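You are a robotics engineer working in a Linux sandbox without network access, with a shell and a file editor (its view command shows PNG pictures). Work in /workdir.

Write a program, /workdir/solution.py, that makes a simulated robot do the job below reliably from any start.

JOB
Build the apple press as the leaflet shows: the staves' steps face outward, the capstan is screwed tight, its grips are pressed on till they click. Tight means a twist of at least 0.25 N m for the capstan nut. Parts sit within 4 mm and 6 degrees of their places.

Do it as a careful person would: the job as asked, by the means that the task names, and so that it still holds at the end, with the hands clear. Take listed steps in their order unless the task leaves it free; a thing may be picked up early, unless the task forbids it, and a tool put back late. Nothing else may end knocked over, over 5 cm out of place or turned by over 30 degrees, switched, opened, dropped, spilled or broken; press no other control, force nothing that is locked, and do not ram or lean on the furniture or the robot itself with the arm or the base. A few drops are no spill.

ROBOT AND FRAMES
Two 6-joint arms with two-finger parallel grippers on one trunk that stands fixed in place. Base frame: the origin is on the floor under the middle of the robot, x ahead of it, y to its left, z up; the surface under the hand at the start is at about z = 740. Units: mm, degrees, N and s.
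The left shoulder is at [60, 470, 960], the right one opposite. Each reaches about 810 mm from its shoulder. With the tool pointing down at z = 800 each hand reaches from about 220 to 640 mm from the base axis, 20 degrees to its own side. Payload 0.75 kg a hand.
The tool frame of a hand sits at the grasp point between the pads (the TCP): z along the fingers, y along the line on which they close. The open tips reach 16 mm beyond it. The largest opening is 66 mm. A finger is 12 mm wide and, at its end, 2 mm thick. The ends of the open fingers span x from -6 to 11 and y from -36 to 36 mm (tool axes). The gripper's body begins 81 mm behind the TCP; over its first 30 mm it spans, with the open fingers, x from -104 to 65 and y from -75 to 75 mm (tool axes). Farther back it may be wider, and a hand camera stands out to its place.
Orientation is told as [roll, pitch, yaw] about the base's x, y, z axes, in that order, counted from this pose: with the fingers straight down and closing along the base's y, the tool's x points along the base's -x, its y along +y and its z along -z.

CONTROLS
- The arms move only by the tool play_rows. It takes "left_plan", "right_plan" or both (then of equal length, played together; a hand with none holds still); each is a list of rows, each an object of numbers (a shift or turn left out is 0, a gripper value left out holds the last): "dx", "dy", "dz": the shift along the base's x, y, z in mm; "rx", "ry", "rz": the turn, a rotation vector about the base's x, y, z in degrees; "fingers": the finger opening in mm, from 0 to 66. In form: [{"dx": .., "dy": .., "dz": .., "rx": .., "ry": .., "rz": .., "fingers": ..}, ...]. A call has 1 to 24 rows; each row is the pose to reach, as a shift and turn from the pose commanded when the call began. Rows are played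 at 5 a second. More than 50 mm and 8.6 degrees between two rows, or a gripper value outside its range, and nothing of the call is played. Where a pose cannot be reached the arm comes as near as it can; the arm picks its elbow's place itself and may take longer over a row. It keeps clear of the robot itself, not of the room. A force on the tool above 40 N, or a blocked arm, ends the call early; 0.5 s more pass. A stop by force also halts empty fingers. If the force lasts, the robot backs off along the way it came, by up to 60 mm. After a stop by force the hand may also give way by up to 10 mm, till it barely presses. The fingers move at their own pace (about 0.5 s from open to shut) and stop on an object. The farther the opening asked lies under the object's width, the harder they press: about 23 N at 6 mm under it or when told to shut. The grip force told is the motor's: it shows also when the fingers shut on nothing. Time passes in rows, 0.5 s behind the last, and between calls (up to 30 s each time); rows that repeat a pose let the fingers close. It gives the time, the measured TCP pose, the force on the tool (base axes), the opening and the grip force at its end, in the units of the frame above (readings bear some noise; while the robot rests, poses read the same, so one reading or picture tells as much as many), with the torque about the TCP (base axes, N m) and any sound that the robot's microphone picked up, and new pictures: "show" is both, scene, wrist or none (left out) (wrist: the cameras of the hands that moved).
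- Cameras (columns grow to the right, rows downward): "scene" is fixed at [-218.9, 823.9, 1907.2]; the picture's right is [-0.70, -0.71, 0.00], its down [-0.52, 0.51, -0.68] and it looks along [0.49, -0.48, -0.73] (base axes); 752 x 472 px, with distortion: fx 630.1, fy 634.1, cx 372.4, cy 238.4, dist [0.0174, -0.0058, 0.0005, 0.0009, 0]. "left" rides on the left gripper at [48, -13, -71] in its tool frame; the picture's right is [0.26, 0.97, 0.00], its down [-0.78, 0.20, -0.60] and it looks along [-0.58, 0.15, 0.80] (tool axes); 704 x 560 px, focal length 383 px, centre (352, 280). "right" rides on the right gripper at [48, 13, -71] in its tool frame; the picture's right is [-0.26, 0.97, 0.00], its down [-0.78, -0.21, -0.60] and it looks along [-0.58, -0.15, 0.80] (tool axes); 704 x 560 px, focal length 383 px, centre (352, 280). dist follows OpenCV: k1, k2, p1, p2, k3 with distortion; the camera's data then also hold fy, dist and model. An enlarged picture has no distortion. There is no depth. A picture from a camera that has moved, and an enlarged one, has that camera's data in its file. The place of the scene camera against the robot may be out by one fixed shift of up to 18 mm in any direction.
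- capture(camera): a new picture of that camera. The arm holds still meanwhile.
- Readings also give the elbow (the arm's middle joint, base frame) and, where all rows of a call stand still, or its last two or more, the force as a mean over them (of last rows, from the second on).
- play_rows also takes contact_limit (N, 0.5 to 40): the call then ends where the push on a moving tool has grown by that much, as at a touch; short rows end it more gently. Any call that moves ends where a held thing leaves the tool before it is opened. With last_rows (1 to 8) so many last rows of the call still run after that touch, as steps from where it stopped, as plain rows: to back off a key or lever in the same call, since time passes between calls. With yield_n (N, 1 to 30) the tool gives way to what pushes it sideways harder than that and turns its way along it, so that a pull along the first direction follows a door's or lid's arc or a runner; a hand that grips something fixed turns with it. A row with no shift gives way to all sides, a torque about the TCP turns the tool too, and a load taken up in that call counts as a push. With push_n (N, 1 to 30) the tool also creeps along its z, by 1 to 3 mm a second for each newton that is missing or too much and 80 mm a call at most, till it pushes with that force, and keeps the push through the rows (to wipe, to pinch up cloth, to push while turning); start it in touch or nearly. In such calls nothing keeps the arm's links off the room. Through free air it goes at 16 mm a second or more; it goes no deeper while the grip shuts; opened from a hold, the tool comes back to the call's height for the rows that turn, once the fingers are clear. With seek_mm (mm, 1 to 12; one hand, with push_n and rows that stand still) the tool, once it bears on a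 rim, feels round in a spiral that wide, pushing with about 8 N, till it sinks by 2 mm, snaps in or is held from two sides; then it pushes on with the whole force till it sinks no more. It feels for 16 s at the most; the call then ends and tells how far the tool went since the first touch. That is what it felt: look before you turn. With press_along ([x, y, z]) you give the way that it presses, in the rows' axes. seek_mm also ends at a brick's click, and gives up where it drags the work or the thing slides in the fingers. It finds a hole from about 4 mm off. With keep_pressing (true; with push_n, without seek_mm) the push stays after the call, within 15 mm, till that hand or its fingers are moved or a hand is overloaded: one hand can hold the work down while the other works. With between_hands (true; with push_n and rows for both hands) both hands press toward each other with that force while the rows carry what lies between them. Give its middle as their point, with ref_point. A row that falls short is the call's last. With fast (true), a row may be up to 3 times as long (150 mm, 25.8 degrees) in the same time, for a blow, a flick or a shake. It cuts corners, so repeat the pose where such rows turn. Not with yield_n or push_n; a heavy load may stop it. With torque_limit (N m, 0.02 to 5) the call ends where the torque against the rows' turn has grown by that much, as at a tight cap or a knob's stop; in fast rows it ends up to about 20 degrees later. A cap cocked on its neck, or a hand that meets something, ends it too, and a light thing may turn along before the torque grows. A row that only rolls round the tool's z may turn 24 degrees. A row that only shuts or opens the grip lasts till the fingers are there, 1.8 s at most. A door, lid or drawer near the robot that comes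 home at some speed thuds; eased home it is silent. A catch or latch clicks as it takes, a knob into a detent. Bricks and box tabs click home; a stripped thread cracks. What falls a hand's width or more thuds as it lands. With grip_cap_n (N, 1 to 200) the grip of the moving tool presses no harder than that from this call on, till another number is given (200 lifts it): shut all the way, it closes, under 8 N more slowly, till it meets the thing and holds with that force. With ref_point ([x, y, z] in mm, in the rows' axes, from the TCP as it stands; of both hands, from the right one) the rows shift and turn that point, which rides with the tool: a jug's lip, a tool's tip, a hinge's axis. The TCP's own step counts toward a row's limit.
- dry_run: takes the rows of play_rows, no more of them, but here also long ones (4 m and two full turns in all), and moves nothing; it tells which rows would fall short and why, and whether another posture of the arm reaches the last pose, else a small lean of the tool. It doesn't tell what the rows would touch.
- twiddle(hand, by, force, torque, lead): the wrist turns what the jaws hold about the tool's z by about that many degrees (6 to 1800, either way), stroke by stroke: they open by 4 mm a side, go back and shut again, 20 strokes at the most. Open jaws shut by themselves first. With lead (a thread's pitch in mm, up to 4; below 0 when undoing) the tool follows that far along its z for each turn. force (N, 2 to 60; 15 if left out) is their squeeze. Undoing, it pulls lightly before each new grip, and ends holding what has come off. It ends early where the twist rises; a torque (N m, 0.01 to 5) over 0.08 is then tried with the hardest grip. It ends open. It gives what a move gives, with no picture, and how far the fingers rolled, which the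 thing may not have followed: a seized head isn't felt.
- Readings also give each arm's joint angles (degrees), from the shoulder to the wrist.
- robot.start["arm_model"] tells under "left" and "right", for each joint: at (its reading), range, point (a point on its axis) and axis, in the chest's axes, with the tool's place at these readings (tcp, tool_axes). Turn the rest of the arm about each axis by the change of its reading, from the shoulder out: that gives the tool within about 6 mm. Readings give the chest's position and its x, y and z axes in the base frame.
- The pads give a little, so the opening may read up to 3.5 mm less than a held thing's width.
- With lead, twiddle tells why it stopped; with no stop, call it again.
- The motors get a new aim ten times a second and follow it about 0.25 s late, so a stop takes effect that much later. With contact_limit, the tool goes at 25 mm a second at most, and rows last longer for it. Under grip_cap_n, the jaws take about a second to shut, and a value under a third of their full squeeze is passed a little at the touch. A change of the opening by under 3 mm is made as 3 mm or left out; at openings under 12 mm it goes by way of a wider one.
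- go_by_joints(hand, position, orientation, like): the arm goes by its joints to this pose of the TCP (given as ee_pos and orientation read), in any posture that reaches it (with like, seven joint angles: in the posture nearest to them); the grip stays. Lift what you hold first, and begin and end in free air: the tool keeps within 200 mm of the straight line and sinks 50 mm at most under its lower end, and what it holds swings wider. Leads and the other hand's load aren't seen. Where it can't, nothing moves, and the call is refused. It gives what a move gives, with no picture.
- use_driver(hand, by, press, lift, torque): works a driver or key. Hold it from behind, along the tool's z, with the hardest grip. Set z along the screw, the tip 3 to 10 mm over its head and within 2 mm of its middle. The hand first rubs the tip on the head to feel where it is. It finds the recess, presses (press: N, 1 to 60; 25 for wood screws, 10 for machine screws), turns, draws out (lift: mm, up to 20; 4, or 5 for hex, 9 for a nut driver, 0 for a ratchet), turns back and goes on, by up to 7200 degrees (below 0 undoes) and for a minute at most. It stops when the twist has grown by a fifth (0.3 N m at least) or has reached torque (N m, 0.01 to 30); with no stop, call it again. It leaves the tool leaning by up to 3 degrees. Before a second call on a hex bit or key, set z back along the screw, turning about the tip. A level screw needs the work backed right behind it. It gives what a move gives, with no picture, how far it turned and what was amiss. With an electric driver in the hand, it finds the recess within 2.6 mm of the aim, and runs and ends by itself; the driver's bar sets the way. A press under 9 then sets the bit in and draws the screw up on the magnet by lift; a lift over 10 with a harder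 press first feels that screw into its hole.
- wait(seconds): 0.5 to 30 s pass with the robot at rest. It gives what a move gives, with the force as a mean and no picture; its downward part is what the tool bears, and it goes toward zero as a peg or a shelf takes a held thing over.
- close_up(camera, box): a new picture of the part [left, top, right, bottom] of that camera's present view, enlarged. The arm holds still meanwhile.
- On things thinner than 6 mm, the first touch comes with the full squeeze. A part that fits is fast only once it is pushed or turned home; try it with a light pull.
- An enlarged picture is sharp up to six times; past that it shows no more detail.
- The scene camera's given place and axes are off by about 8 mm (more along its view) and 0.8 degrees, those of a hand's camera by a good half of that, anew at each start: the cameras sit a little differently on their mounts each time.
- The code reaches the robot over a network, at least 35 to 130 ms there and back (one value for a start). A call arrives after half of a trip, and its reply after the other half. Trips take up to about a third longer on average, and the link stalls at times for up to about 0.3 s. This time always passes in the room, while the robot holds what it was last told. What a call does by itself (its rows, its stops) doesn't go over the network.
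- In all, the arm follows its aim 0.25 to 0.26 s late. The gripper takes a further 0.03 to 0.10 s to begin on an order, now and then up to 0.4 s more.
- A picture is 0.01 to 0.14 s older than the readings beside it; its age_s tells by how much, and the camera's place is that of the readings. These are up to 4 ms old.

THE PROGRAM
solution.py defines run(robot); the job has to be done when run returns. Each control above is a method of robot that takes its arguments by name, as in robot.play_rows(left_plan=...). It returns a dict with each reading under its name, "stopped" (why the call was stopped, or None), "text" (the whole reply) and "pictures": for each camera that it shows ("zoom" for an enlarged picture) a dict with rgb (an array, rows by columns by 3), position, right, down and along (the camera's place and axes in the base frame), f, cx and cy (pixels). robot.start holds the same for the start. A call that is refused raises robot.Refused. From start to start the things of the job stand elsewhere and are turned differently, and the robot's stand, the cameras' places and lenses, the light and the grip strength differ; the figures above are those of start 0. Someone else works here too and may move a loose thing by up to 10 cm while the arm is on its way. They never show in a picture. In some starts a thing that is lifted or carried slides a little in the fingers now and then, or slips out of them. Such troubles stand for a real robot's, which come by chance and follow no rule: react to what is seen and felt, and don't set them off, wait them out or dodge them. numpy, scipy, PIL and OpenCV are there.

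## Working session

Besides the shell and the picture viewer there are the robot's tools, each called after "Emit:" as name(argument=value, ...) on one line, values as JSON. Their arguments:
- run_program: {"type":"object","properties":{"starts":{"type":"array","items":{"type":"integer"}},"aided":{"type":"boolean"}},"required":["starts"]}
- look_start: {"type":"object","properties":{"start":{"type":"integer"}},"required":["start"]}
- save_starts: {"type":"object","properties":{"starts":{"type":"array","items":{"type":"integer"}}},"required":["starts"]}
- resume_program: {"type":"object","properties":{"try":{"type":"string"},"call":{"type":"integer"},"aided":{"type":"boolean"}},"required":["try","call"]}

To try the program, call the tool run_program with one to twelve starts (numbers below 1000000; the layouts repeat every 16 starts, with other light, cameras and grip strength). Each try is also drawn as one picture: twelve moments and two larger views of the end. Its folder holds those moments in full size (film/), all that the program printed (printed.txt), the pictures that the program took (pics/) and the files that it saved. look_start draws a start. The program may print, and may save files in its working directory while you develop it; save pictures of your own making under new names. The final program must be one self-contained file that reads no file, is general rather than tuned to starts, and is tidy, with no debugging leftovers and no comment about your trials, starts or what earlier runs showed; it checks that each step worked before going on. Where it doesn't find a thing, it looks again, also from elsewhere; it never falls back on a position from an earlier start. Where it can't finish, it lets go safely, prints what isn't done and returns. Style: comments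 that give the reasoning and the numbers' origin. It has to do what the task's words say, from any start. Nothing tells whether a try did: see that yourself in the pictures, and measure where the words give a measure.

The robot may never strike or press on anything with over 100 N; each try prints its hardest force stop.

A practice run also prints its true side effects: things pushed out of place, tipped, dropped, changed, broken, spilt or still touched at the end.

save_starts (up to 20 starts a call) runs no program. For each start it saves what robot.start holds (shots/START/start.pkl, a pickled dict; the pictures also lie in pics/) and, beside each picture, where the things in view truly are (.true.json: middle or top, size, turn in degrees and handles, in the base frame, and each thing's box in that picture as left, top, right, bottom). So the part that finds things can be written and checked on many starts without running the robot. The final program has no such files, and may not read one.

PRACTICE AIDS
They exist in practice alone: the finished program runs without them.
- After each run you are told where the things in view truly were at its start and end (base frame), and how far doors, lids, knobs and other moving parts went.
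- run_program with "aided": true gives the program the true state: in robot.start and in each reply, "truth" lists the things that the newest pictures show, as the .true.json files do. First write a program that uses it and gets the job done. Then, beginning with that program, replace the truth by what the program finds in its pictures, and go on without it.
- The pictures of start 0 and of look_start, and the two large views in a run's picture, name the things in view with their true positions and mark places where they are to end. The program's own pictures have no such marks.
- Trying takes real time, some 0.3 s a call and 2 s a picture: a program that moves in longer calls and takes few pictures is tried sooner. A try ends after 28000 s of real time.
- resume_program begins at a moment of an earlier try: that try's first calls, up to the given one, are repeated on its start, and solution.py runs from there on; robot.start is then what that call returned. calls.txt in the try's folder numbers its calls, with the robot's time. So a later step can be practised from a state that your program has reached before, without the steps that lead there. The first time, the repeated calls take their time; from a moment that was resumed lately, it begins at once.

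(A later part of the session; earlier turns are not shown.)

```bash
cd /workdir; cat src/55_arm.py src/35_kinds.py src/45_search.py; cat dev/trace.py dev/hook.py
```

```text
# ---------------------------------------------------------------- moving a soft arm

OPEN = 66.0


class Stopped(Trouble):
    """The robot ended a move by itself."""


class Friction:
    """How far a joint's aim must lie beyond the place where it is to stop.

    A joint sags with its load, and sticks within a band that widens with the load. The
    figures come from slow moves up and down; each settled move refines them.
    """

    def __init__(self):
        # Per joint, in degrees: sag per N m, band, band per N m, and a rest that follows what is carried.
        self.values = np.array([[0, 0.12, 0, 0], [-0.185, 0.73, 0.062, 0], [-0.14, 0.25, 0.08, 0],
                                [0, 0.12, 0, 0], [-0.5, 0.2, 0, 0], [0, 0.15, 0, 0]]) * DEG
        doubt = np.array([[0, 0.04, 0, 0.02], [0.02, 0.15, 0.015, 0.08], [0.04, 0.1, 0.02, 0.08],
                          [0, 0.05, 0, 0.05], [0.3, 0.06, 0, 0.05], [0, 0.05, 0, 0.05]]) * DEG
        self.covariance = doubt[:, :, None] ** 2 * np.eye(4)

    @staticmethod
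    def terms(load, way):
        return np.stack([load, way, way * abs(load), np.ones_like(load)], -1)

    def lead(self, load, way):
        return dot(self.terms(load, way), self.values)

    def learn(self, load, way, lead, noise):
        for joint in np.nonzero(way)[0]:
            terms, covariance = self.terms(load, way)[joint], self.covariance[joint]
            covariance[3, 3] += (0.015 * DEG) ** 2
            variance = terms @ covariance @ terms + noise[joint] ** 2
            surprise = lead[joint] - terms @ self.values[joint]
            if surprise ** 2 < 12 * variance:
                gain = covariance @ terms / variance
                self.values[joint] += gain * surprise
                covariance -= np.outer(gain, gain) * variance


class Arm:
    """One arm, commanded in true joint angles."""

    # Readings kept well inside the joints' ranges, away from a straight elbow or wrist,
    # and from postures in which the hand comes near its own arm.
    LOWEST = np.array([-110, -40, 33, -165, 14, -168]) * DEG
    HIGHEST = np.array([110, 67, 145, 165, 114, 168]) * DEG
    # N m per radian that a joint trails its aim, and how many N m friction leaves unsure. The
    # lag tells a push far better than the force reading does, which is 20 N out along a stretched arm.
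    STIFFNESS = np.array([110, 310, 410, 50, 115, 18.0])
    UNSURE = np.array([0.4, 2.0, 1.5, 3.0, 0.4, 1.0])

    def __init__(self, robot, hand, calibration, heard):
        self.robot, self.hand, self.calibration, self.heard = robot, hand, calibration, heard
        self.geometry, self.friction = calibration.geometry[hand], Friction()
        self.reply = {key: value for key, value in robot.start.items() if key.startswith(hand)}
        self.aim = None  # the pose last commanded, from which rows count
        self.held = None  # a part, with its pose in the tool's frame

    @property
    def offsets(self):
        return self.calibration.offsets(self.hand)

    @property
    def readings(self):
        return self.geometry.joints(read_tool(self.reply, self.hand))

    @property
    def joints(self):
        return self.readings + self.offsets

    @property
    def tool(self):
        return self.geometry.tool(self.joints)

    @property
    def gap(self):
        return self.reply[self.hand + "_finger_gap"]

    def allows(self, joints, slack=0.0):
        return ((joints - self.offsets > self.LOWEST - slack) & (joints - self.offsets < self.HIGHEST + slack)).all(-1)

    def strain(self, joints):
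        """A cost that grows toward the limits; a nearly straight elbow is the least exact."""
        room = np.minimum(joints - self.offsets - self.LOWEST, self.HIGHEST - joints + self.offsets)
        return dot(np.exp(-np.maximum(room, 0) / (np.array([6, 4, 12, 10, 8, 8]) * DEG)), [1, 1, 2, 1, 1.5, 1])

    def load(self, joints):
        """Gravity's torque on each joint in N m, from rough masses in kg."""
        shoulder, elbow, wrist, palm, tool = self.geometry.links(joints)
        at = [link[..., :3, 3] for link in (shoulder, elbow, wrist, tool)]
        masses = [(1, 0.8, 0.3 * at[0] + 0.7 * at[1]), (2, 0.75, 0.38 * at[1] + 0.62 * at[2]),
                  (4, 0.75, 0.57 * at[2] + 0.43 * at[3]), (4, self.held.kind.mass if self.held else 0, at[3])]
        result = np.zeros(np.shape(joints))
        for joint, link in ((1, shoulder), (2, elbow), (4, palm)):
            for last, mass, centre in masses:
                if last >= joint:
                    result[..., joint] += 9.81e-3 * mass * dot(np.cross(UP, centre - link[..., :3, 3]), link[..., :3, 1])
        return result

    def note(self, reply):
        self.reply.update({key: value for key, value in reply.items() if key.startswith(self.hand)})
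        self.heard.update(re.findall("[a-z]+", str(reply.get("heard") or "")))

    def anchor(self):
        """Command the present pose outright, since rows count from a pose that no reading tells."""
        self.aim = self.geometry.tool(self.readings + self.friction.lead(self.load(self.joints), np.zeros(6)))
        angles = Rotation.from_matrix((self.aim @ TOOL_DOWN)[:3, :3]).as_euler("xyz", degrees=True)
        try:
            self.note(self.robot.go_by_joints(hand=self.hand, position=self.aim[:3, 3].tolist(), orientation=angles.tolist(),
                                              like=list(self.reply[self.hand + "_joint angles"])))
        except self.robot.Refused:
            self.aim = self.geometry.tool(self.readings)  # which is what a stop leaves commanded

    def play(self, path, ways, fingers=None):
        """Play true joint angles as rows, each led by what friction asks for the way that its joints go."""
        if self.aim is None:
            self.anchor()
        aims = []
        for aim in self.geometry.tool(path - self.offsets + self.friction.lead(self.load(path), ways)):
            last = aims[-1] if aims else self.aim
            step = step_of(inverse(last) @ aim)
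            pieces = int(max(norm(step[:3]) / 48, norm(step[3:]) / (8.3 * DEG))) + 1
            aims += [last @ nudge(step * k / pieces) for k in range(1, pieces + 1)]
        for first in range(0, len(aims), 24):
            rows = []
            for aim in aims[first:first + 24]:
                change = np.r_[aim[:3, 3] - self.aim[:3, 3], step_of(aim @ inverse(self.aim))[3:] / DEG]
                rows.append(dict(zip(("dx", "dy", "dz", "rx", "ry", "rz"), change.tolist())))
                if fingers is not None:
                    rows[-1]["fingers"] = float(fingers)
            reply = self.robot.play_rows(**{self.hand + "_plan": rows})
            self.note(reply)
            self.aim = aim
            if reply["stopped"]:
                self.aim = None
                raise Stopped(f"the {self.hand} arm was stopped: {reply['stopped']}")

    def follow(self, path, fingers=None, free=True, hold=2):
        """Go along joint angles, one row each, and rest with the aim in the middle of the sticking band.

        An aim left at the band's edge would let the arm creep on. Only a free move teaches
        the friction model.
        """
        start = self.joints
        steps = np.diff(np.r_[[start], path], axis=0)
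        ways = np.clip(steps / (0.02 * DEG), -1, 1)
        path = np.r_[[start], path, np.repeat(path[-1:], hold + 1, 0)]
        ways = np.r_[0.8 * ways[:1], ways, np.repeat(ways[-1:], hold, 0), np.zeros((1, 6))]
        lead = self.friction.lead(self.load(path[-1]), ways[-2])
        self.play(path, ways, fingers)
        if free:
            went = (self.joints - path[max(len(path) - hold - 6, 0)]) * ways[-2]
            # Each call's aim comes out some 0.35 mm and 0.15 degrees off.
            noise = np.sqrt(np.linalg.inv(self.geometry.jacobian(path[-1])) ** 2 @ np.repeat([0.35, 0.15 * DEG], 3) ** 2)
            way = np.where((went > 0.03 * DEG) & (abs(ways[-2]) == 1), ways[-2], 0)
            self.friction.learn(self.load(path[-1]), way, lead + path[-1] - self.joints, noise + 0.03 * DEG)

    def travel(self, corners, fingers=None, speed=30.0):
        """Go through joint-space corners, easing in and out of each leg; speed is in mm a row."""
        path, last = [], self.joints
        for corner in corners:
            rows = int(1.5 * self.distance(last, corner) / speed) + 2
            path += [last + (corner - last) * (1 - np.cos(np.pi * k / rows)) / 2 for k in range(1, rows + 1)]
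            last = corner
        self.follow(np.array(path), fingers)

    @staticmethod
    def distance(first, second):
        """About how far the hand's parts travel between two postures."""
        return norm((second - first) * [600, 600, 400, 260, 260, 200])

    def line(self, tool, speed):
        """Joint angles along a straight line to a tool pose, and which of them the arm can get to."""
        step = step_of(inverse(self.tool) @ tool)
        rows = int((norm(step[:3]) + 100 * norm(step[3:])) / speed) + 1
        path = self.geometry.joints(self.tool @ nudge(step * np.arange(1, rows + 1)[:, None] / rows))
        return path, np.minimum.accumulate(self.allows(path, np.array([5, 2, 5, 6, 6, 4]) * DEG))

    def slide(self, tool, speed=8.0, free=True):
        path, possible = self.line(tool, speed)
        if not possible.all():
            raise Trouble(f"the {self.hand} arm can't reach that far")
        self.follow(path, free=free)

    def rise(self, height, speed=8.0):
        """Go straight up, as far as the arm can."""
        path, possible = self.line(shift(z=height) @ self.tool, speed)
        if possible.any():
            self.follow(path[possible], free=False)

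    def settle(self, tool, point=np.zeros(3), within=0.6, tries=4):
        """Correct till a point that rides with the tool is over its place; height may be off by more."""
        for _ in range(tries):
            error = (place(self.tool, point[None]) - place(tool, point[None]))[0]
            if norm(error * [1, 1, 0.4]) < within and norm(step_of(inverse(tool) @ self.tool)[3:]) < 0.6 * DEG:
                break
            self.follow(self.geometry.joints(tool)[None])

    def set_fingers(self, opening, rows=3):
        self.play(np.repeat(self.joints[None], rows, 0), np.zeros((rows, 6)), opening)

    def levers(self, point):
        """N m on each joint for a newton along x, y and z at a point that rides with the tool."""
        jacobian = self.geometry.jacobian(self.joints)
        return (jacobian[:3] + np.cross(jacobian[3:].T, self.tool[:3, :3] @ point).T) / 1000

    def push(self, point, force):
        """Aim so far past the present posture that a point which can't move pushes with this force, and no other way."""
        aim = self.joints + force @ self.levers(point) / self.STIFFNESS
        self.play(np.repeat(aim[None], 6, 0), np.zeros((6, 6)))

    def felt(self, point, aim):
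        """The force with which a point pushes, from how far the joints trail an aim."""
        levers = self.levers(point) / self.UNSURE
        return np.linalg.solve(levers @ levers.T + np.eye(3) / 30 ** 2, levers @ ((aim - self.joints) * self.STIFFNESS / self.UNSURE))


# ---------------------------------------------------------------- kinds of parts

TOOL_DOWN = np.diag([-1.0, 1, -1, 1])
ROUND = 24  # a round part counts as having this many like sides
MAP_STEP = 3.0
TIP = np.array([1.25, 0, 16])  # between the fingers' ends, in tool axes
PAD = TIP - [0, 0, 4]


class Kind:
    """A kind of part: how it looks, how it may lie and where it may be pinched.

    A pinch is (x, y, z) of the point between the pads, the bearing in degrees of the line
    on which they close, counted from y, and the part's width there.
    """

    def __init__(self, name, shape, paint, sides, mass=0.0, pinches=(), lean=70, rests=(np.eye(4),)):
        self.name, self.shape, self.paint, self.sides, self.mass = name, shape, paint, sides, mass
        self.pinches, self.lean, self.rests = pinches, lean, rests
        self.likes = turn(2, np.arange(sides) * 2 * np.pi / sides)
        self.points, self.normals = shape.surface(5.0)

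    @cached_property
    def grasps(self):
        """Tool poses in the part's frame, each pinch leaning by steps about its line; and the widths.

        A leaning finger bites with its lower corner, so that it reaches about 5 mm under the pinch at any lean.
        """
        leans = np.arange(-self.lean, self.lean + 1, 10) * DEG
        corner = shift(3 * np.clip(leans / (20 * DEG), -1, 1))
        frames = [shift(x, y, z) @ turn(2, bearing * DEG) @ TOOL_DOWN @ turn(1, leans) @ corner @ shift(*-PAD)
                  for x, y, z, bearing, _ in self.pinches]
        return np.concatenate(frames), np.repeat([pinch[4] for pinch in self.pinches], len(leans))

    @cached_property
    def footprints(self):
        """Per way of lying, the height of its upper side and its pattern from above at each yaw."""
        result = []
        for rest in self.rests:
            upper = place(rest, self.points[self.normals @ rest[2, :3] > 0.5])
            period = 2 * np.pi / self.sides if rest[2, 2] > 0.9 else 2 * np.pi
            yaws = np.arange(0, period, 8 / self.shape.radius if period > 0.3 else 1)
            result.append((np.median(upper[:, 2]), [(frame, self.pattern(frame)) for frame in turn(2, yaws) @ rest]))
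        return result

    def pattern(self, frame):
        """A filter that gives the mean over the part, less half the mean over a band around it."""
        half = int(self.shape.radius / MAP_STEP) + 5
        fine = np.zeros((4 * (2 * half + 1),) * 2, np.uint8)
        for face in place(frame, self.shape.faces)[..., 1::-1]:
            cv2.fillConvexPoly(fine, np.round(4 * (face / MAP_STEP + half) + 1.5).astype(np.int32), 1)
        distance = cv2.distanceTransform(1 - fine, cv2.DIST_L2, 3) * MAP_STEP / 4
        inside, band = distance == 0, (distance > 4) & (distance < 11)
        return 16 * cv2.resize(inside / inside.sum() - 0.5 * band / band.sum(), None, fx=0.25, fy=0.25,
                               interpolation=cv2.INTER_AREA)


def lying(height, middle, tip=90):
    """A part tipped over about y, with a point of its axis at a height above the origin."""
    return shift(z=height) @ turn(1, tip * DEG) @ shift(z=-middle)


STRAINER = Kind("strainer plate", lathe([(7.6, 0), (53, 0), (53, 2), (14.2, 2)] + disc(14.2, 14, 0.4)[3:]),
                "steel", ROUND, 0.05, [(0, 0, 9.5, 0, 28.4)])
BOARD = Kind("pressing board", lathe(disc(53, 16)[:5] + [(20, 16)] + disc(20, 28)[3:]),
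             "pale wood", ROUND, 0.1, [(0, 0, 23.5, 0, 40)])
SPACER = Kind("spacer block", lathe(disc(26, 26)), "dark wood", ROUND, 0.04, [(0, 0, 14, 0, 52)])
COLLAR = Kind("thrust collar", lathe(disc(19, 9)), "brass", ROUND, 0.04, [(0, 0, 7.3, 0, 38)])
STAVE = Kind("stave", stave_shape(), "dark wood", 1, 0.03,
             [(-2, y, 96.5, bearing, 7) for y in (-11, 0, 11) for bearing in (90, 270)]
             + [(0, y, 80, bearing, 11) for y in (-11, 0, 11) for bearing in (90, 270)]
             + [(x, 0, z, bearing, 40) for x, z in ((-2, 96), (0, 80)) for bearing in (0, 180)])
HOOP = Kind("basket hoop", lathe([(69.3, 0), (72.5, 0), (72.5, 16), (69.3, 16), (68.3, 15), (68.3, 1), (69.3, 0)], 8),
            "iron", 8, 0.08, [(70.4, y, 12, bearing, 4.2) for y in (-14, 0, 14) for bearing in (90, 270)])
NUT = Kind("capstan nut", nut_shape(), "red", 2, 0.08,
           [(0, 0, 14, bearing, 29.6) for bearing in (-25, -12, 0, 12, 25)]
           + [(PIN_RADIUS, 0, 26, bearing, 8) for bearing in range(0, 360, 30)])
GRIP = Kind("capstan grip", grip_shape(), "black", ROUND, 0.015, [(0, 0, 22, 0, 25)], 110, [lying(12.4, 20, 88)])
FULL_RACK = Kind("stave rack", sum((STAVE.shape.moved(frame) for frame in RACK_PLACES), RACK), "any wood", 1)
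KINDS = {kind.name: kind for kind in (STRAINER, BOARD, SPACER, COLLAR, STAVE, HOOP, NUT, GRIP, FULL_RACK)}


# ---------------------------------------------------------------- finding things by their paint

def level_grid(low, high, height, step=MAP_STEP):
    x, y = np.meshgrid(np.arange(low[0], high[0], step), np.arange(low[1], high[1], step), indexing="ij")
    return np.stack([x, y, np.full(x.shape, height)], -1)


def paint_map(pictures, paint, grid):
    """Per picture and point of a grid, whether it has the paint there, and how good its view is."""
    painted, view = np.zeros((2, len(pictures)) + grid.shape[:2], np.float32)
    for k, picture in enumerate(pictures):
        pixels, rays = picture.project(grid), picture.frame[:3, 3] - grid
        view[k] = sample(picture.clear, pixels) * unit(rays)[..., 2] ** 2 * (400 / norm(rays)) ** 2
        painted[k] = picture.painted(paint, pixels)
    return painted, view


def paint_share(kind, picture, frame):
    """The share of a part's visible surface that has its paint, and the share of its near side that is visible."""
    points = place(frame, kind.points)
    eye = picture.frame[:3, 3]
    facing = dot(kind.normals @ frame[:3, :3].T, unit(eye - points))
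    points, facing = points[facing > 0.2], facing[facing > 0.2]
    seen = picture.sees(points)
    if not seen.any():
        return 0.0, 0.0
    painted = picture.painted(kind.paint, picture.project(points[seen])[None])[0]
    return np.average(painted, weights=facing[seen]), facing[seen].sum() / facing.sum()


def candidates(kind, pictures, low, high, table, count):
    """The poses on the table, likeliest first, at which the pictures show a patch of a kind's paint and outline."""
    found = []
    for level, patterns in kind.footprints:
        grid = level_grid(low, high, table + level)
        painted, view = paint_map(pictures, kind.paint, grid)
        evidence = (((2 * painted - 1) * view).sum(0) - 0.02) / (view.sum(0) + 0.05)  # what no picture shows counts against
        scores = np.array([cv2.filter2D(evidence, -1, pattern, borderType=cv2.BORDER_CONSTANT) for _, pattern in patterns])
        best = scores.max(0)
        for _ in range(count):
            cell = np.unravel_index(best.argmax(), best.shape)
            found.append((best[cell], shift(*grid[cell][:2], table) @ patterns[scores[:, cell[0], cell[1]].argmax()][0]))
            best[norm(grid - grid[cell]) < max(0.5 * kind.shape.radius, 20)] = 0
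    return [frame for score, frame in sorted(found, key=lambda item: -item[0]) if score > 0.4]


def resting_doubt(kind, frame, sideways, yaw):
    """The doubt of a part that rests on something level; an upright round one has no yaw to find."""
    spins = kind.sides == ROUND and abs(frame[2, 2]) > 0.9
    return respread(spread(sideways, sideways, 1.5, 0.4, 0.4, 0.1 if spins else yaw), frame)


def reversed_pose(kind, frame):
    """The same place with the part turned end for end about the vertical."""
    middle = place(frame, kind.shape.middle[None])[0]
    return shift(*middle) @ turn(2, np.pi) @ shift(*-middle) @ frame


def measure(kind, pictures, frame, sideways, yaw, visible=0.4):
    """A resting part's pose from the picture that shows it best, or None if it isn't there.

    It is tried both ways round where that matters. True parts find over half of their
    edges, chance matches under a third.
    """
    middle = place(frame, kind.shape.middle[None])[0]
    views = [(paint_share(kind, picture, frame)[1], picture) for picture in pictures]
    views = sorted((view for view in views if view[0] > visible), key=lambda view: norm(view[1].frame[:3, 3] - middle) / view[0] ** 2)
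    guesses = [frame] if kind.sides > 1 and abs(frame[2, 2]) > 0.9 else [frame, reversed_pose(kind, frame)]
    for _, picture in views[:3]:
        fit = max((fit_shape(kind.shape, [picture], guess, resting_doubt(kind, guess, sideways, yaw)) for guess in guesses),
                  key=lambda fit: fit.share)
        if fit.share > 0.47 and paint_share(kind, picture, fit.frame)[0] > 0.45:
            return fit.frame
    return None


# ======== tracing
NAMES = {id(k.shape): k.name for k in KINDS.values()}; NAMES[id(BASE)] = 'base'
QUIET = [False]
_fit = fit_shape
def fit_shape(shape, pictures, guess, doubt, *a, **k):
    f = _fit(shape, pictures, guess, doubt, *a, **k)
    if not QUIET[0]: print('     fit %s %s %.2f/%d' % (sys._getframe(1).f_code.co_name, NAMES[id(shape)], f.share, f.count), (f.frame - guess)[:3, 3].round(1), (step_of(f.frame @ inverse(guess))[3:] / DEG).round(1))
    return f
import sys
def wrapm(cls, name, before=None, after=None):
    f = getattr(cls, name)
    def g(s, *a, **k):
        if before: before(s, *a, **k)
        r = f(s, *a, **k)
        if after: after(s, r, *a, **k)
        return r
    setattr(cls, name, g)
wrapm(Planner, 'plan', after=lambda s, p, *a: print('  #%d plan' % s.robot.n, p.part.kind.name, p.arm.hand, 'final' if p.final else 'RELAY', '%.1f' % p.cost, 'w %.0f' % p.width, 'at', p.part.frame[:3, 3].round(), 'lean %.0f/%.0f' % (np.arccos(-p.tool[2, 2]) / DEG, np.arccos(-(p.goal @ inverse(p.in_hand))[2, 2]) / DEG)))
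wrapm(Arm, 'settle', after=lambda s, r, tool, point=np.zeros(3), *a: print('     settle', (place(s.tool, point[None]) - place(tool, point[None]))[0].round(1)))
wrapm(Handling, 'take', after=lambda s, r, p: print('    #%d taken gap %.1f' % (s.robot.n, p.arm.gap)))
wrapm(Handling, 'insert', after=lambda s, r, p, *a: print('    #%d down' % s.robot.n, (p.arm.tool @ p.arm.held.frame - s.base @ r)[:3, 3].round(1), 'gap %.1f' % p.arm.gap))
wrapm(Arm, 'felt', after=lambda s, r, point, aim: print('     felt', r.round(1), ((aim - s.joints) / DEG).round(1), s.reply[s.hand + '_contact_force']))
wrapm(Arm, 'push', after=lambda s, r, point, force: print('     push', force, s.reply[s.hand + '_contact_force'], place(s.tool, point[None])[0].round(1), s.heard))
wrapm(Job, 'wind', after=lambda s, r, *a: print('    #%d wind' % s.robot.n, r))
wrapm(Handling, 'refit', after=lambda s, r, part, *a: print('     refit', r, part.frame[:3, 3].round(1), 'yaw %.1f' % (yaw_of(part.frame) / DEG), (part.frame[:2, 2] / DEG).round(1)))
def _obs(s, r, *a):
    if r: print('    observe changed', [(p.kind.name, p.frame[:3, 3].round().tolist()) for p in s.loose if p.kind is not STAVE or abs(p.frame[2, 3] - s.table - 6) > 3], 'missing', {k.name: n for k, n in s.missing().items()})
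wrapm(Cell, 'observe', after=_obs)
def _ck(c, tag):
    shots = c.shots; c.shots = deque(list(shots)[-1:], maxlen=60); checkpoint(c, tag); c.shots = shots
wrapm(Handling, 'recover', before=lambda s, arm: (print('    RECOVER'), _ck(s, 'trouble')))
_steps = Job.steps
def steps(s):
    def one(name, f):
        def g():
            print('== #%d t=%.0f cpu=%.0f %s' % (s.robot.n, s.robot.time, time.process_time(), name)); QUIET[0] = s.done == 0
            if s.done >= STOP_AT: raise Trouble('dev stop')
            f(); s.done += 1; _ck(s, ''); s.done -= 1
        return g
    return [(n, one(n, f)) for n, f in _steps(s)]
Job.steps = steps
RESUME, STOP_AT, FIX = None, 99, None
def run(robot):
    robot = Spy(robot)
    c = restore(robot, RESUME) if RESUME else Job(robot)
    if FIX: c = FIX(c)
    try: c.work()
    except Exception: traceback.print_exc(); _ck(c, 'crash')
    dump('log.pkl', LOG); print('END done', c.done, 'calls', robot.n, 'cpu %.0f' % time.process_time())


# ======== development harness (not part of the final program)
import pickle, time, traceback, os, io
np.set_printoptions(precision=2, suppress=True, linewidth=200)
LOG = []
U6 = np.array([1, 1, 1, DEG, DEG, DEG])
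class Spy:
    def __init__(s, robot, n=0):
        s._r = robot; s.n = n; s.start = robot.start; s.Refused = robot.Refused; s.truth = {}; s.last = None; s.time = 0
    def __getattr__(s, name):
        f = getattr(s._r, name)
        def call(**kw):
            r = f(**kw); s.n += 1; s.last = r; s.time = r.get('time', s.time)
            LOG.append(dict(n=s.n, name=name, kw=kw, r={k: v for k, v in r.items() if k != 'pictures'}))
            odd = [l for l in r.get('text', '').split('\n') if 'short' in l or 'sound' in l or 'heard' in l]
            if r.get('stopped') or odd: print('  #%d' % s.n, name, r.get('stopped'), odd)
            return r
        return call
class Pk(pickle.Pickler):
    def persistent_id(s, o):
        if isinstance(o, Spy): return ('robot',)
        if isinstance(o, type) and globals().get(o.__name__) is o: return ('g', o.__name__)
        if type(o).__name__ == 'Kind': return ('kind', o.name)
        if isinstance(o, (Relief, Body)): return ('none',)
        if isinstance(o, Picture): return ('pic', dict(rgb=cv2.imencode('.png', o.rgb)[1].tobytes(), f=o.focal, cx=o.centre[0] + .5, cy=o.centre[1] + .5), o.frame)
        if isinstance(o, np.ndarray) and o.dtype == np.uint8 and o.ndim == 3: return ('im', cv2.imencode('.png', o)[1].tobytes())
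class Upk(pickle.Unpickler):
    robot = None
    def persistent_load(s, p):
        dec = lambda b: cv2.imdecode(np.frombuffer(b, np.uint8), 1)
        if p[0] == 'robot': return s.robot
        if p[0] == 'g': return globals()[p[1]]
        if p[0] == 'kind': return KINDS[p[1]]
        if p[0] == 'im': return dec(p[1])
        if p[0] == 'pic': return Picture({**p[1], 'rgb': dec(p[1]['rgb'])}, p[2])
def dump(name, x):
    with open(name, 'wb') as f: Pk(f).dump(x)
def undump(name, robot=None):
    u = Upk(open(name, 'rb')); u.robot = robot; return u.load()
def checkpoint(c, tag=''):
    dump('ck_%04d.pkl' % c.robot.n, c); print('checkpoint', c.robot.n, tag)
def restore(robot, path):
    robot.n = int(path.split('_')[-1][:-4]) if robot else 0; c = undump(path, robot); c.bodies = {h: Body(a) for h, a in c.arms.items()}
    if hasattr(c, 'remap'): c.remap()
    return c
def truth(c, name=None):
    for t in c.robot.last.get('truth', []):
        if name is None or t['name'] == name: print('   TRUE', t['name'], t['centre'], t['yaw'], t['tilt'])
def zoomview(c, arm, target, dist, el, bearing, half):
    q = vantage_points(arm, target, dist, el, 20000); eye = (arm.geometry.tool(q) @ c.calibration.mount(arm.hand))[:, :3, 3] - target
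    q = q[np.argsort(abs(wrap(np.arctan2(eye[:, 1], eye[:, 0]) - bearing * DEG)))]
    q = c.free_postures(arm, q, 200); c.go(arm, q[0], OPEN); p = c.shoot(arm)
    uv = p.project(target[None])[0]; h = half * p.focal / norm(p.frame[:3, 3] - target)
    bx = [max(uv[0] - h * 1.257, 0), max(uv[1] - h, 0), min(uv[0] + h * 1.257, 704), min(uv[1] + h, 560)]
    d = c.robot.close_up(camera=arm.hand, box=[int(v) for v in bx])['pictures']['zoom']; c.shots.append((arm.hand, d, arm.gap))
def old2new(c):
    k = c.calibration; k.values[26] += 2; k.guess[26] += 2; k.views = [(h, q, T @ shift(z=2), w) for h, q, T, w in k.views]
    for p in c.built:
        if p.kind is STAVE: p.frame[2, 3] = 0
    c.remap(); return c
```

Emit:
resume_program(try="023_start0", call=629, aided=true)

```text
start 0: the program ran to its end; ended at 1857 s after 118 calls; force stops 1, the hardest at 40 N; side effects: none; picture: runs/031_start0/film.png
truly, at the start (base frame, mm): strainer plate middle [299.0, 220.0, 747.0], turned 135.0 degrees; pressing board middle [392.0, -161.0, 754.0], turned -76.0 degrees; spacer block middle [314.0, 22.0, 753.0], turned 87.0 degrees; spacer block middle [560.0, -266.0, 753.0], turned 31.0 degrees; thrust collar middle [512.0, -105.0, 744.0], turned 137.0 degrees; stave middle [296.0, 440.0, 798.0], turned -90.0 degrees; stave middle [296.0, 360.0, 798.0], turned -90.0 degrees; stave middle [342.0, 440.0, 798.0], turned -90.0 degrees; stave middle [342.0, 360.0, 798.0], turned -90.0 degrees; stave middle [388.0, 440.0, 798.0], turned -90.0 degrees; stave middle [388.0, 360.0, 798.0], turned -90.0 degrees; stave middle [434.0, 440.0, 798.0], turned -90.0 degrees; stave middle [434.0, 360.0, 798.0], turned -90.0 degrees; basket hoop middle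 [533.0, 467.0, 748.0], turned -173.0 degrees; capstan nut middle [591.0, 20.0, 757.0], turned -89.0 degrees; capstan grip middle [379.0, -309.0, 753.0], turned 144.0 degrees
truly, at the end (base frame, mm): pressing board middle [485.0, 150.0, 820.0], turned -20.0 degrees; spacer block middle [485.0, 149.0, 847.0], turned 23.0 degrees; spacer block middle [484.0, 150.0, 873.0], turned -152.0 degrees; thrust collar middle [485.0, 149.0, 890.0], turned -138.0 degrees; stave middle [439.0, 103.0, 844.0], turned -45.0 degrees; stave middle [485.0, 84.0, 844.0], turned 0.0 degrees; stave middle [532.0, 103.0, 844.0], turned 45.0 degrees; stave middle [551.0, 150.0, 844.0], turned 90.0 degrees; stave middle [419.0, 150.0, 844.0], turned -90.0 degrees; basket hoop middle [486.0, 150.0, 889.0], turned -180.0 degrees; capstan nut middle [485.0, 150.0, 912.0], turned -140.0 degrees; capstan grip middle [439.0, 111.0, 934.0], turned -83.0 degrees; capstan grip middle [531.0, 189.0, 934.0], turned 122.0 degrees
play_rows None ["right hand out of reach, approached as far as the arm can: row 1 (row 1: the arm would meet the robot's body; short by 9.0 mm and 2.0 degrees)"]
  #684 play_rows None ["right hand out of reach, approached as far as the arm can: row 1 (row 1: the arm would meet the robot's body; short by 9.0 mm and 3.0 degrees)"]
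     settle [-2.1 -3.1  7.6]
  #685 play_rows None ["right hand out of reach, approached as far as the arm can: row 1 (row 1: the arm would meet the robot's body; short by 10.0 mm and 3.0 degrees)"]
  #687 plan capstan grip left final 1.2 w 25 at [277.  36. 750.] lean 8/80
     fit <genexpr> capstan grip 0.28/120 [ -7.1 -12.8   3.4] [ 0.  -0.1 -1. ]
     fit <genexpr> capstan grip 0.11/220 [ 0.9 -7.5  0.5] [-0.   0.   3.4]
     fit <genexpr> capstan grip 0.88/124 [-8.6 -6.6  0.2] [ 0.  -0.  13.4]
     fit <genexpr> capstan grip 0.40/232 [-18.8  -3.8   1.9] [ 0.  -0.   8.8]
    observe changed [('capstan grip', [255.0, 12.0, 750.0])] missing {}
things round the capstan grip aren't where they were
    RECOVER
checkpoint 693 trouble
  #695 plan capstan grip left final 1.1 w 25 at [255.  12. 750.] lean 8/80
     fit <genexpr> capstan grip 0.69/173 [ 0.9 -0.2  0.9] [ 0.1 -0.2  1.3]
     fit <genexpr> capstan grip 0.48/125 [-2.6 -2.4 -0.2] [ 0.  -0.  -1.2]
     fit approach capstan grip 0.73/170 [-0.3  0.2 -0.2] [ 0.  -0.  -0.9]
     settle [-0.4 -0.3  0.3]
     settle [-0.6  0.2  0.1]
    #704 taken gap 23.7
     fit check_hold capstan grip 0.85/156 [-0.2 -1.4 -1.1] [-4.2 -0.5  0.1]
     fit refit capstan nut 0.73/54 [0.3 0.2 0.6] [ 0.1 -0.  -0.2]
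     refit True [  0.9  -0.5 102.2] yaw -143.7 [ 0.2 -0.3]
     settle [-0.8  0.2 -1.1]
    #716 down [ 0.  -0.2  1.5] gap 23.7
     fit refit capstan grip 0.97/53 [-0.3  0.4  2.2] [-0.2  0.1  0. ]
     refit True [ 49.1  35.5 122.7] yaw -83.7 [ 0.3 -0.1]
     settle [-0.7  0.4  0.3]
     push [-0. -0. -8.] [-0.2, -0.4, 3.7] [528.7 178.4 953.8] set()
     push [ -0.  -0. -14.] [3.5, -2.9, 11.1] [528.1 178.4 953.4] set()
     push [ -0.  -0. -20.] [7.5, -4.8, 16.9] [527.7 178.5 953.2] set()
     push [ -0.  -0. -26.] [6.0, -3.4, 19.7] [525.7 178.4 952.5] set()
  #728 play_rows None ['heard: snap']
     push [ -0.  -0. -32.] [6.8, -3.6, 20.5] [525.8 179.1 951.9] {'snap'}
checkpoint 729 
== #729 t=1805 cpu=7 try the nut again
     settle [ -5.3 -10.4  -1.3]
     settle [ -5.4 -10.4  -0.7]
Giving up: the right fingers closed to 0 mm, not 25. Not done: try the nut again
END done 19 calls 747 cpu 8
```

```bash
cd /workdir; cat runs/031_start0/printed.txt | cut -c1-260; tail -30 runs/031_start0/calls.txt | cut -c1-200
```

```text
== #629 t=0 cpu=1 press grip 1 on
  #629 plan capstan grip right final 1.5 w 25 at [ 355. -300.  749.] lean 8/80
     fit <genexpr> capstan grip 0.75/173 [-0.2 -0.8 -0.6] [-0.1 -0.2  0.9]
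     fit <genexpr> capstan grip 0.45/125 [-3.1  2.6 -0.4] [-0.  -0.   2.2]
     fit approach capstan grip 0.79/173 [-0.1  0.5  0.5] [ 0.   0.1 -0.1]
     settle [ 0.8 -0.1 -0.2]
     settle [-0.9 -0.4 -0.6]
    #640 taken gap 24.1
     fit check_hold capstan grip 0.83/166 [-0.7 -2.4 -0.4] [-1.2  1.2 -0. ]
     fit refit capstan nut 0.73/200 [ 0.6 -1.2 -1.4] [ 0.7 -0.5  1.6]
     refit True [  0.6  -0.7 101.6] yaw -143.5 [ 0.3 -0.2]
     settle [0.8 0.2 1.1]
    #651 down [1.1 0.  2.3] gap 24.1
     fit refit capstan grip 0.91/49 [-0.3 -0.5  1.9] [-0.2  0.2  0. ]
     refit True [-47.9 -37.  122. ] yaw 96.5 [0.5 0. ]
     settle [ 0.3  0.5 -0.2]
     push [-0. -0. -8.] [-2.6, 2.8, 2.6] [431.7 107.4 954. ] set()
     push [ -0.  -0. -14.] [-1.1, 0.4, 6.9] [430.9 108.3 953.7] set()
  #664 play_rows None ['heard: snap']
     push [ -0.  -0. -20.] [9.8, -8.2, 18.4] [431.4 110.  952.8] {'snap'}
checkpoint 665 
== #665 t=1649 cpu=2 press grip 2 on
  #665 plan capstan grip right RELAY 3.1 w 25 at [431. -25. 749.] lean 22/22
     fit <genexpr> capstan grip 0.86/113 [-0.6 -0.4  0.4] [-0.  -0.   0.8]
     fit <genexpr> capstan grip 0.41/110 [-1.6  0.4  1.9] [0.  0.1 3.8]
     fit approach capstan grip 0.87/127 [ 0.2 -0.1  0.6] [-0.  -0.  -0.3]
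     settle [ 0.1 -0.1 -0. ]
     settle [-0.1 -0.3  1.2]
    #677 taken gap 24.1
     fit check_hold capstan grip 0.87/98 [0.7 0.3 1.9] [-0.4  0.5 -0.9]
  #680 play_rows None ["right hand out of reach, approached as far as the arm can: row 5 (row 5: the arm would meet the robot's body; short by 6.0 mm and 0.0 degrees)"]
  #681 play_rows None ["right hand out of reach, approached as far as the arm can: row 2 (row 2: the arm would meet the robot's body; short by 13.0 mm and 1.0 degrees)"]
  #682 play_rows None ["right hand out of reach, approached as far as the arm can: row 1 (row 1: the arm would meet the robot's body; short by 5.0 mm and 2.0 degrees)"]
  #683 play_rows None ["right hand out of reach, approached as far as the arm can: row 1 (row 1: the arm would meet the robot's body; short by 9.0 mm and 2.0 degrees)"]
  #684 play_rows None ["right hand out of reach, approached as far as the arm can: row 1 (row 1: the arm would meet the robot's body; short by 9.0 mm and 3.0 degrees)"]
     settle [-2.1 -3.1  7.6]
  #685 play_rows None ["right hand out of reach, approached as far as the arm can: row 1 (row 1: the arm would meet the robot's body; short by 10.0 mm and 3.0 degrees)"]
  #687 plan capstan grip left final 1.2 w 25 at [277.  36. 750.] lean 8/80
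     fit <genexpr> capstan grip 0.28/120 [ -7.1 -12.8   3.4] [ 0.  -0.1 -1. ]
     fit <genexpr> capstan grip 0.11/220 [ 0.9 -7.5  0.5] [-0.   0.   3.4]
     fit <genexpr> capstan grip 0.88/124 [-8.6 -6.6  0.2] [ 0.  -0.  13.4]
     fit <genexpr> capstan grip 0.40/232 [-18.8  -3.8   1.9] [ 0.  -0.   8.8]
    observe changed [('capstan grip', [255.0, 12.0, 750.0])] missing {}
things round the capstan grip aren't where they were
    RECOVER
checkpoint 693 trouble
  #695 plan capstan grip left final 1.1 w 25 at [255.  12. 750.] lean 8/80
     fit <genexpr> capstan grip 0.69/173 [ 0.9 -0.2  0.9] [ 0.1 -0.2  1.3]
     fit <genexpr> capstan grip 0.48/125 [-2.6 -2.4 -0.2] [ 0.  -0.  -1.2]
     fit approach capstan grip 0.73/170 [-0.3  0.2 -0.2] [ 0.  -0.  -0.9]
     settle [-0.4 -0.3  0.3]
     settle [-0.6  0.2  0.1]
    #704 taken gap 23.7
     fit check_hold capstan grip 0.85/156 [-0.2 -1.4 -1.1] [-4.2 -0.5  0.1]
     fit refit capstan nut 0.73/54 [0.3 0.2 0.6] [ 0.1 -0.  -0.2]
     refit True [  0.9  -0.5 102.2] yaw -143.7 [ 0.2 -0.3]
     settle [-0.8  0.2 -1.1]
    #716 down [ 0.  -0.2  1.5] gap 23.7
     fit refit capstan grip 0.97/53 [-0.3  0.4  2.2] [-0.2  0.1  0. ]
     refit True [ 49.1  35.5 122.7] yaw -83.7 [ 0.3 -0.1]
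     settle [-0.7  0.4  0.3]
     push [-0. -0. -8.] [-0.2, -0.4, 3.7] [528.7 178.4 953.8] set()
     push [ -0.  -0. -14.] [3.5, -2.9, 11.1] [528.1 178.4 953.4] set()
     push [ -0.  -0. -20.] [7.5, -4.8, 16.9] [527.7 178.5 953.2] set()
     push [ -0.  -0. -26.] [6.0, -3.4, 19.7] [525.7 178.4 952.5] set()
  #728 play_rows None ['heard: snap']
     push [ -0.  -0. -32.] [6.8, -3.6, 20.5] [525.8 179.1 951.9] {'snap'}
checkpoint 729 
== #729 t=1805 cpu=7 try the nut again
     settle [ -5.3 -10.4  -1.3]
     settle [ -5.4 -10.4  -0.7]
Giving up: the right fingers closed to 0 mm, not 25. Not done: try the nut again
END done 19 calls 747 cpu 8
718 1780.2 s play_rows
719 1780.3 s capture
720 1786.0 s play_rows
721 1788.9 s play_rows
722 1791.3 s play_rows
723 1793.8 s play_rows
724 1795.6 s play_rows
725 1797.4 s play_rows
726 1799.3 s play_rows
727 1801.1 s play_rows
728 1802.9 s play_rows
729 1805.4 s play_rows
730 1810.9 s play_rows
731 1812.4 s play_rows
732 1817.8 s play_rows
733 1823.2 s play_rows
734 1825.5 s play_rows
735 1827.9 s play_rows
736 1829.6 s play_rows
737 1831.2 s play_rows
738 1832.8 s play_rows
739 1834.5 s play_rows
740 1837.3 s play_rows
741 1838.9 s play_rows
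742 1840.6 s play_rows
743 1842.2 s play_rows
744 1843.4 s play_rows
745 1850.0 s play_rows
746 1855.4 s play_rows
747 1856.8 s play_rows
```

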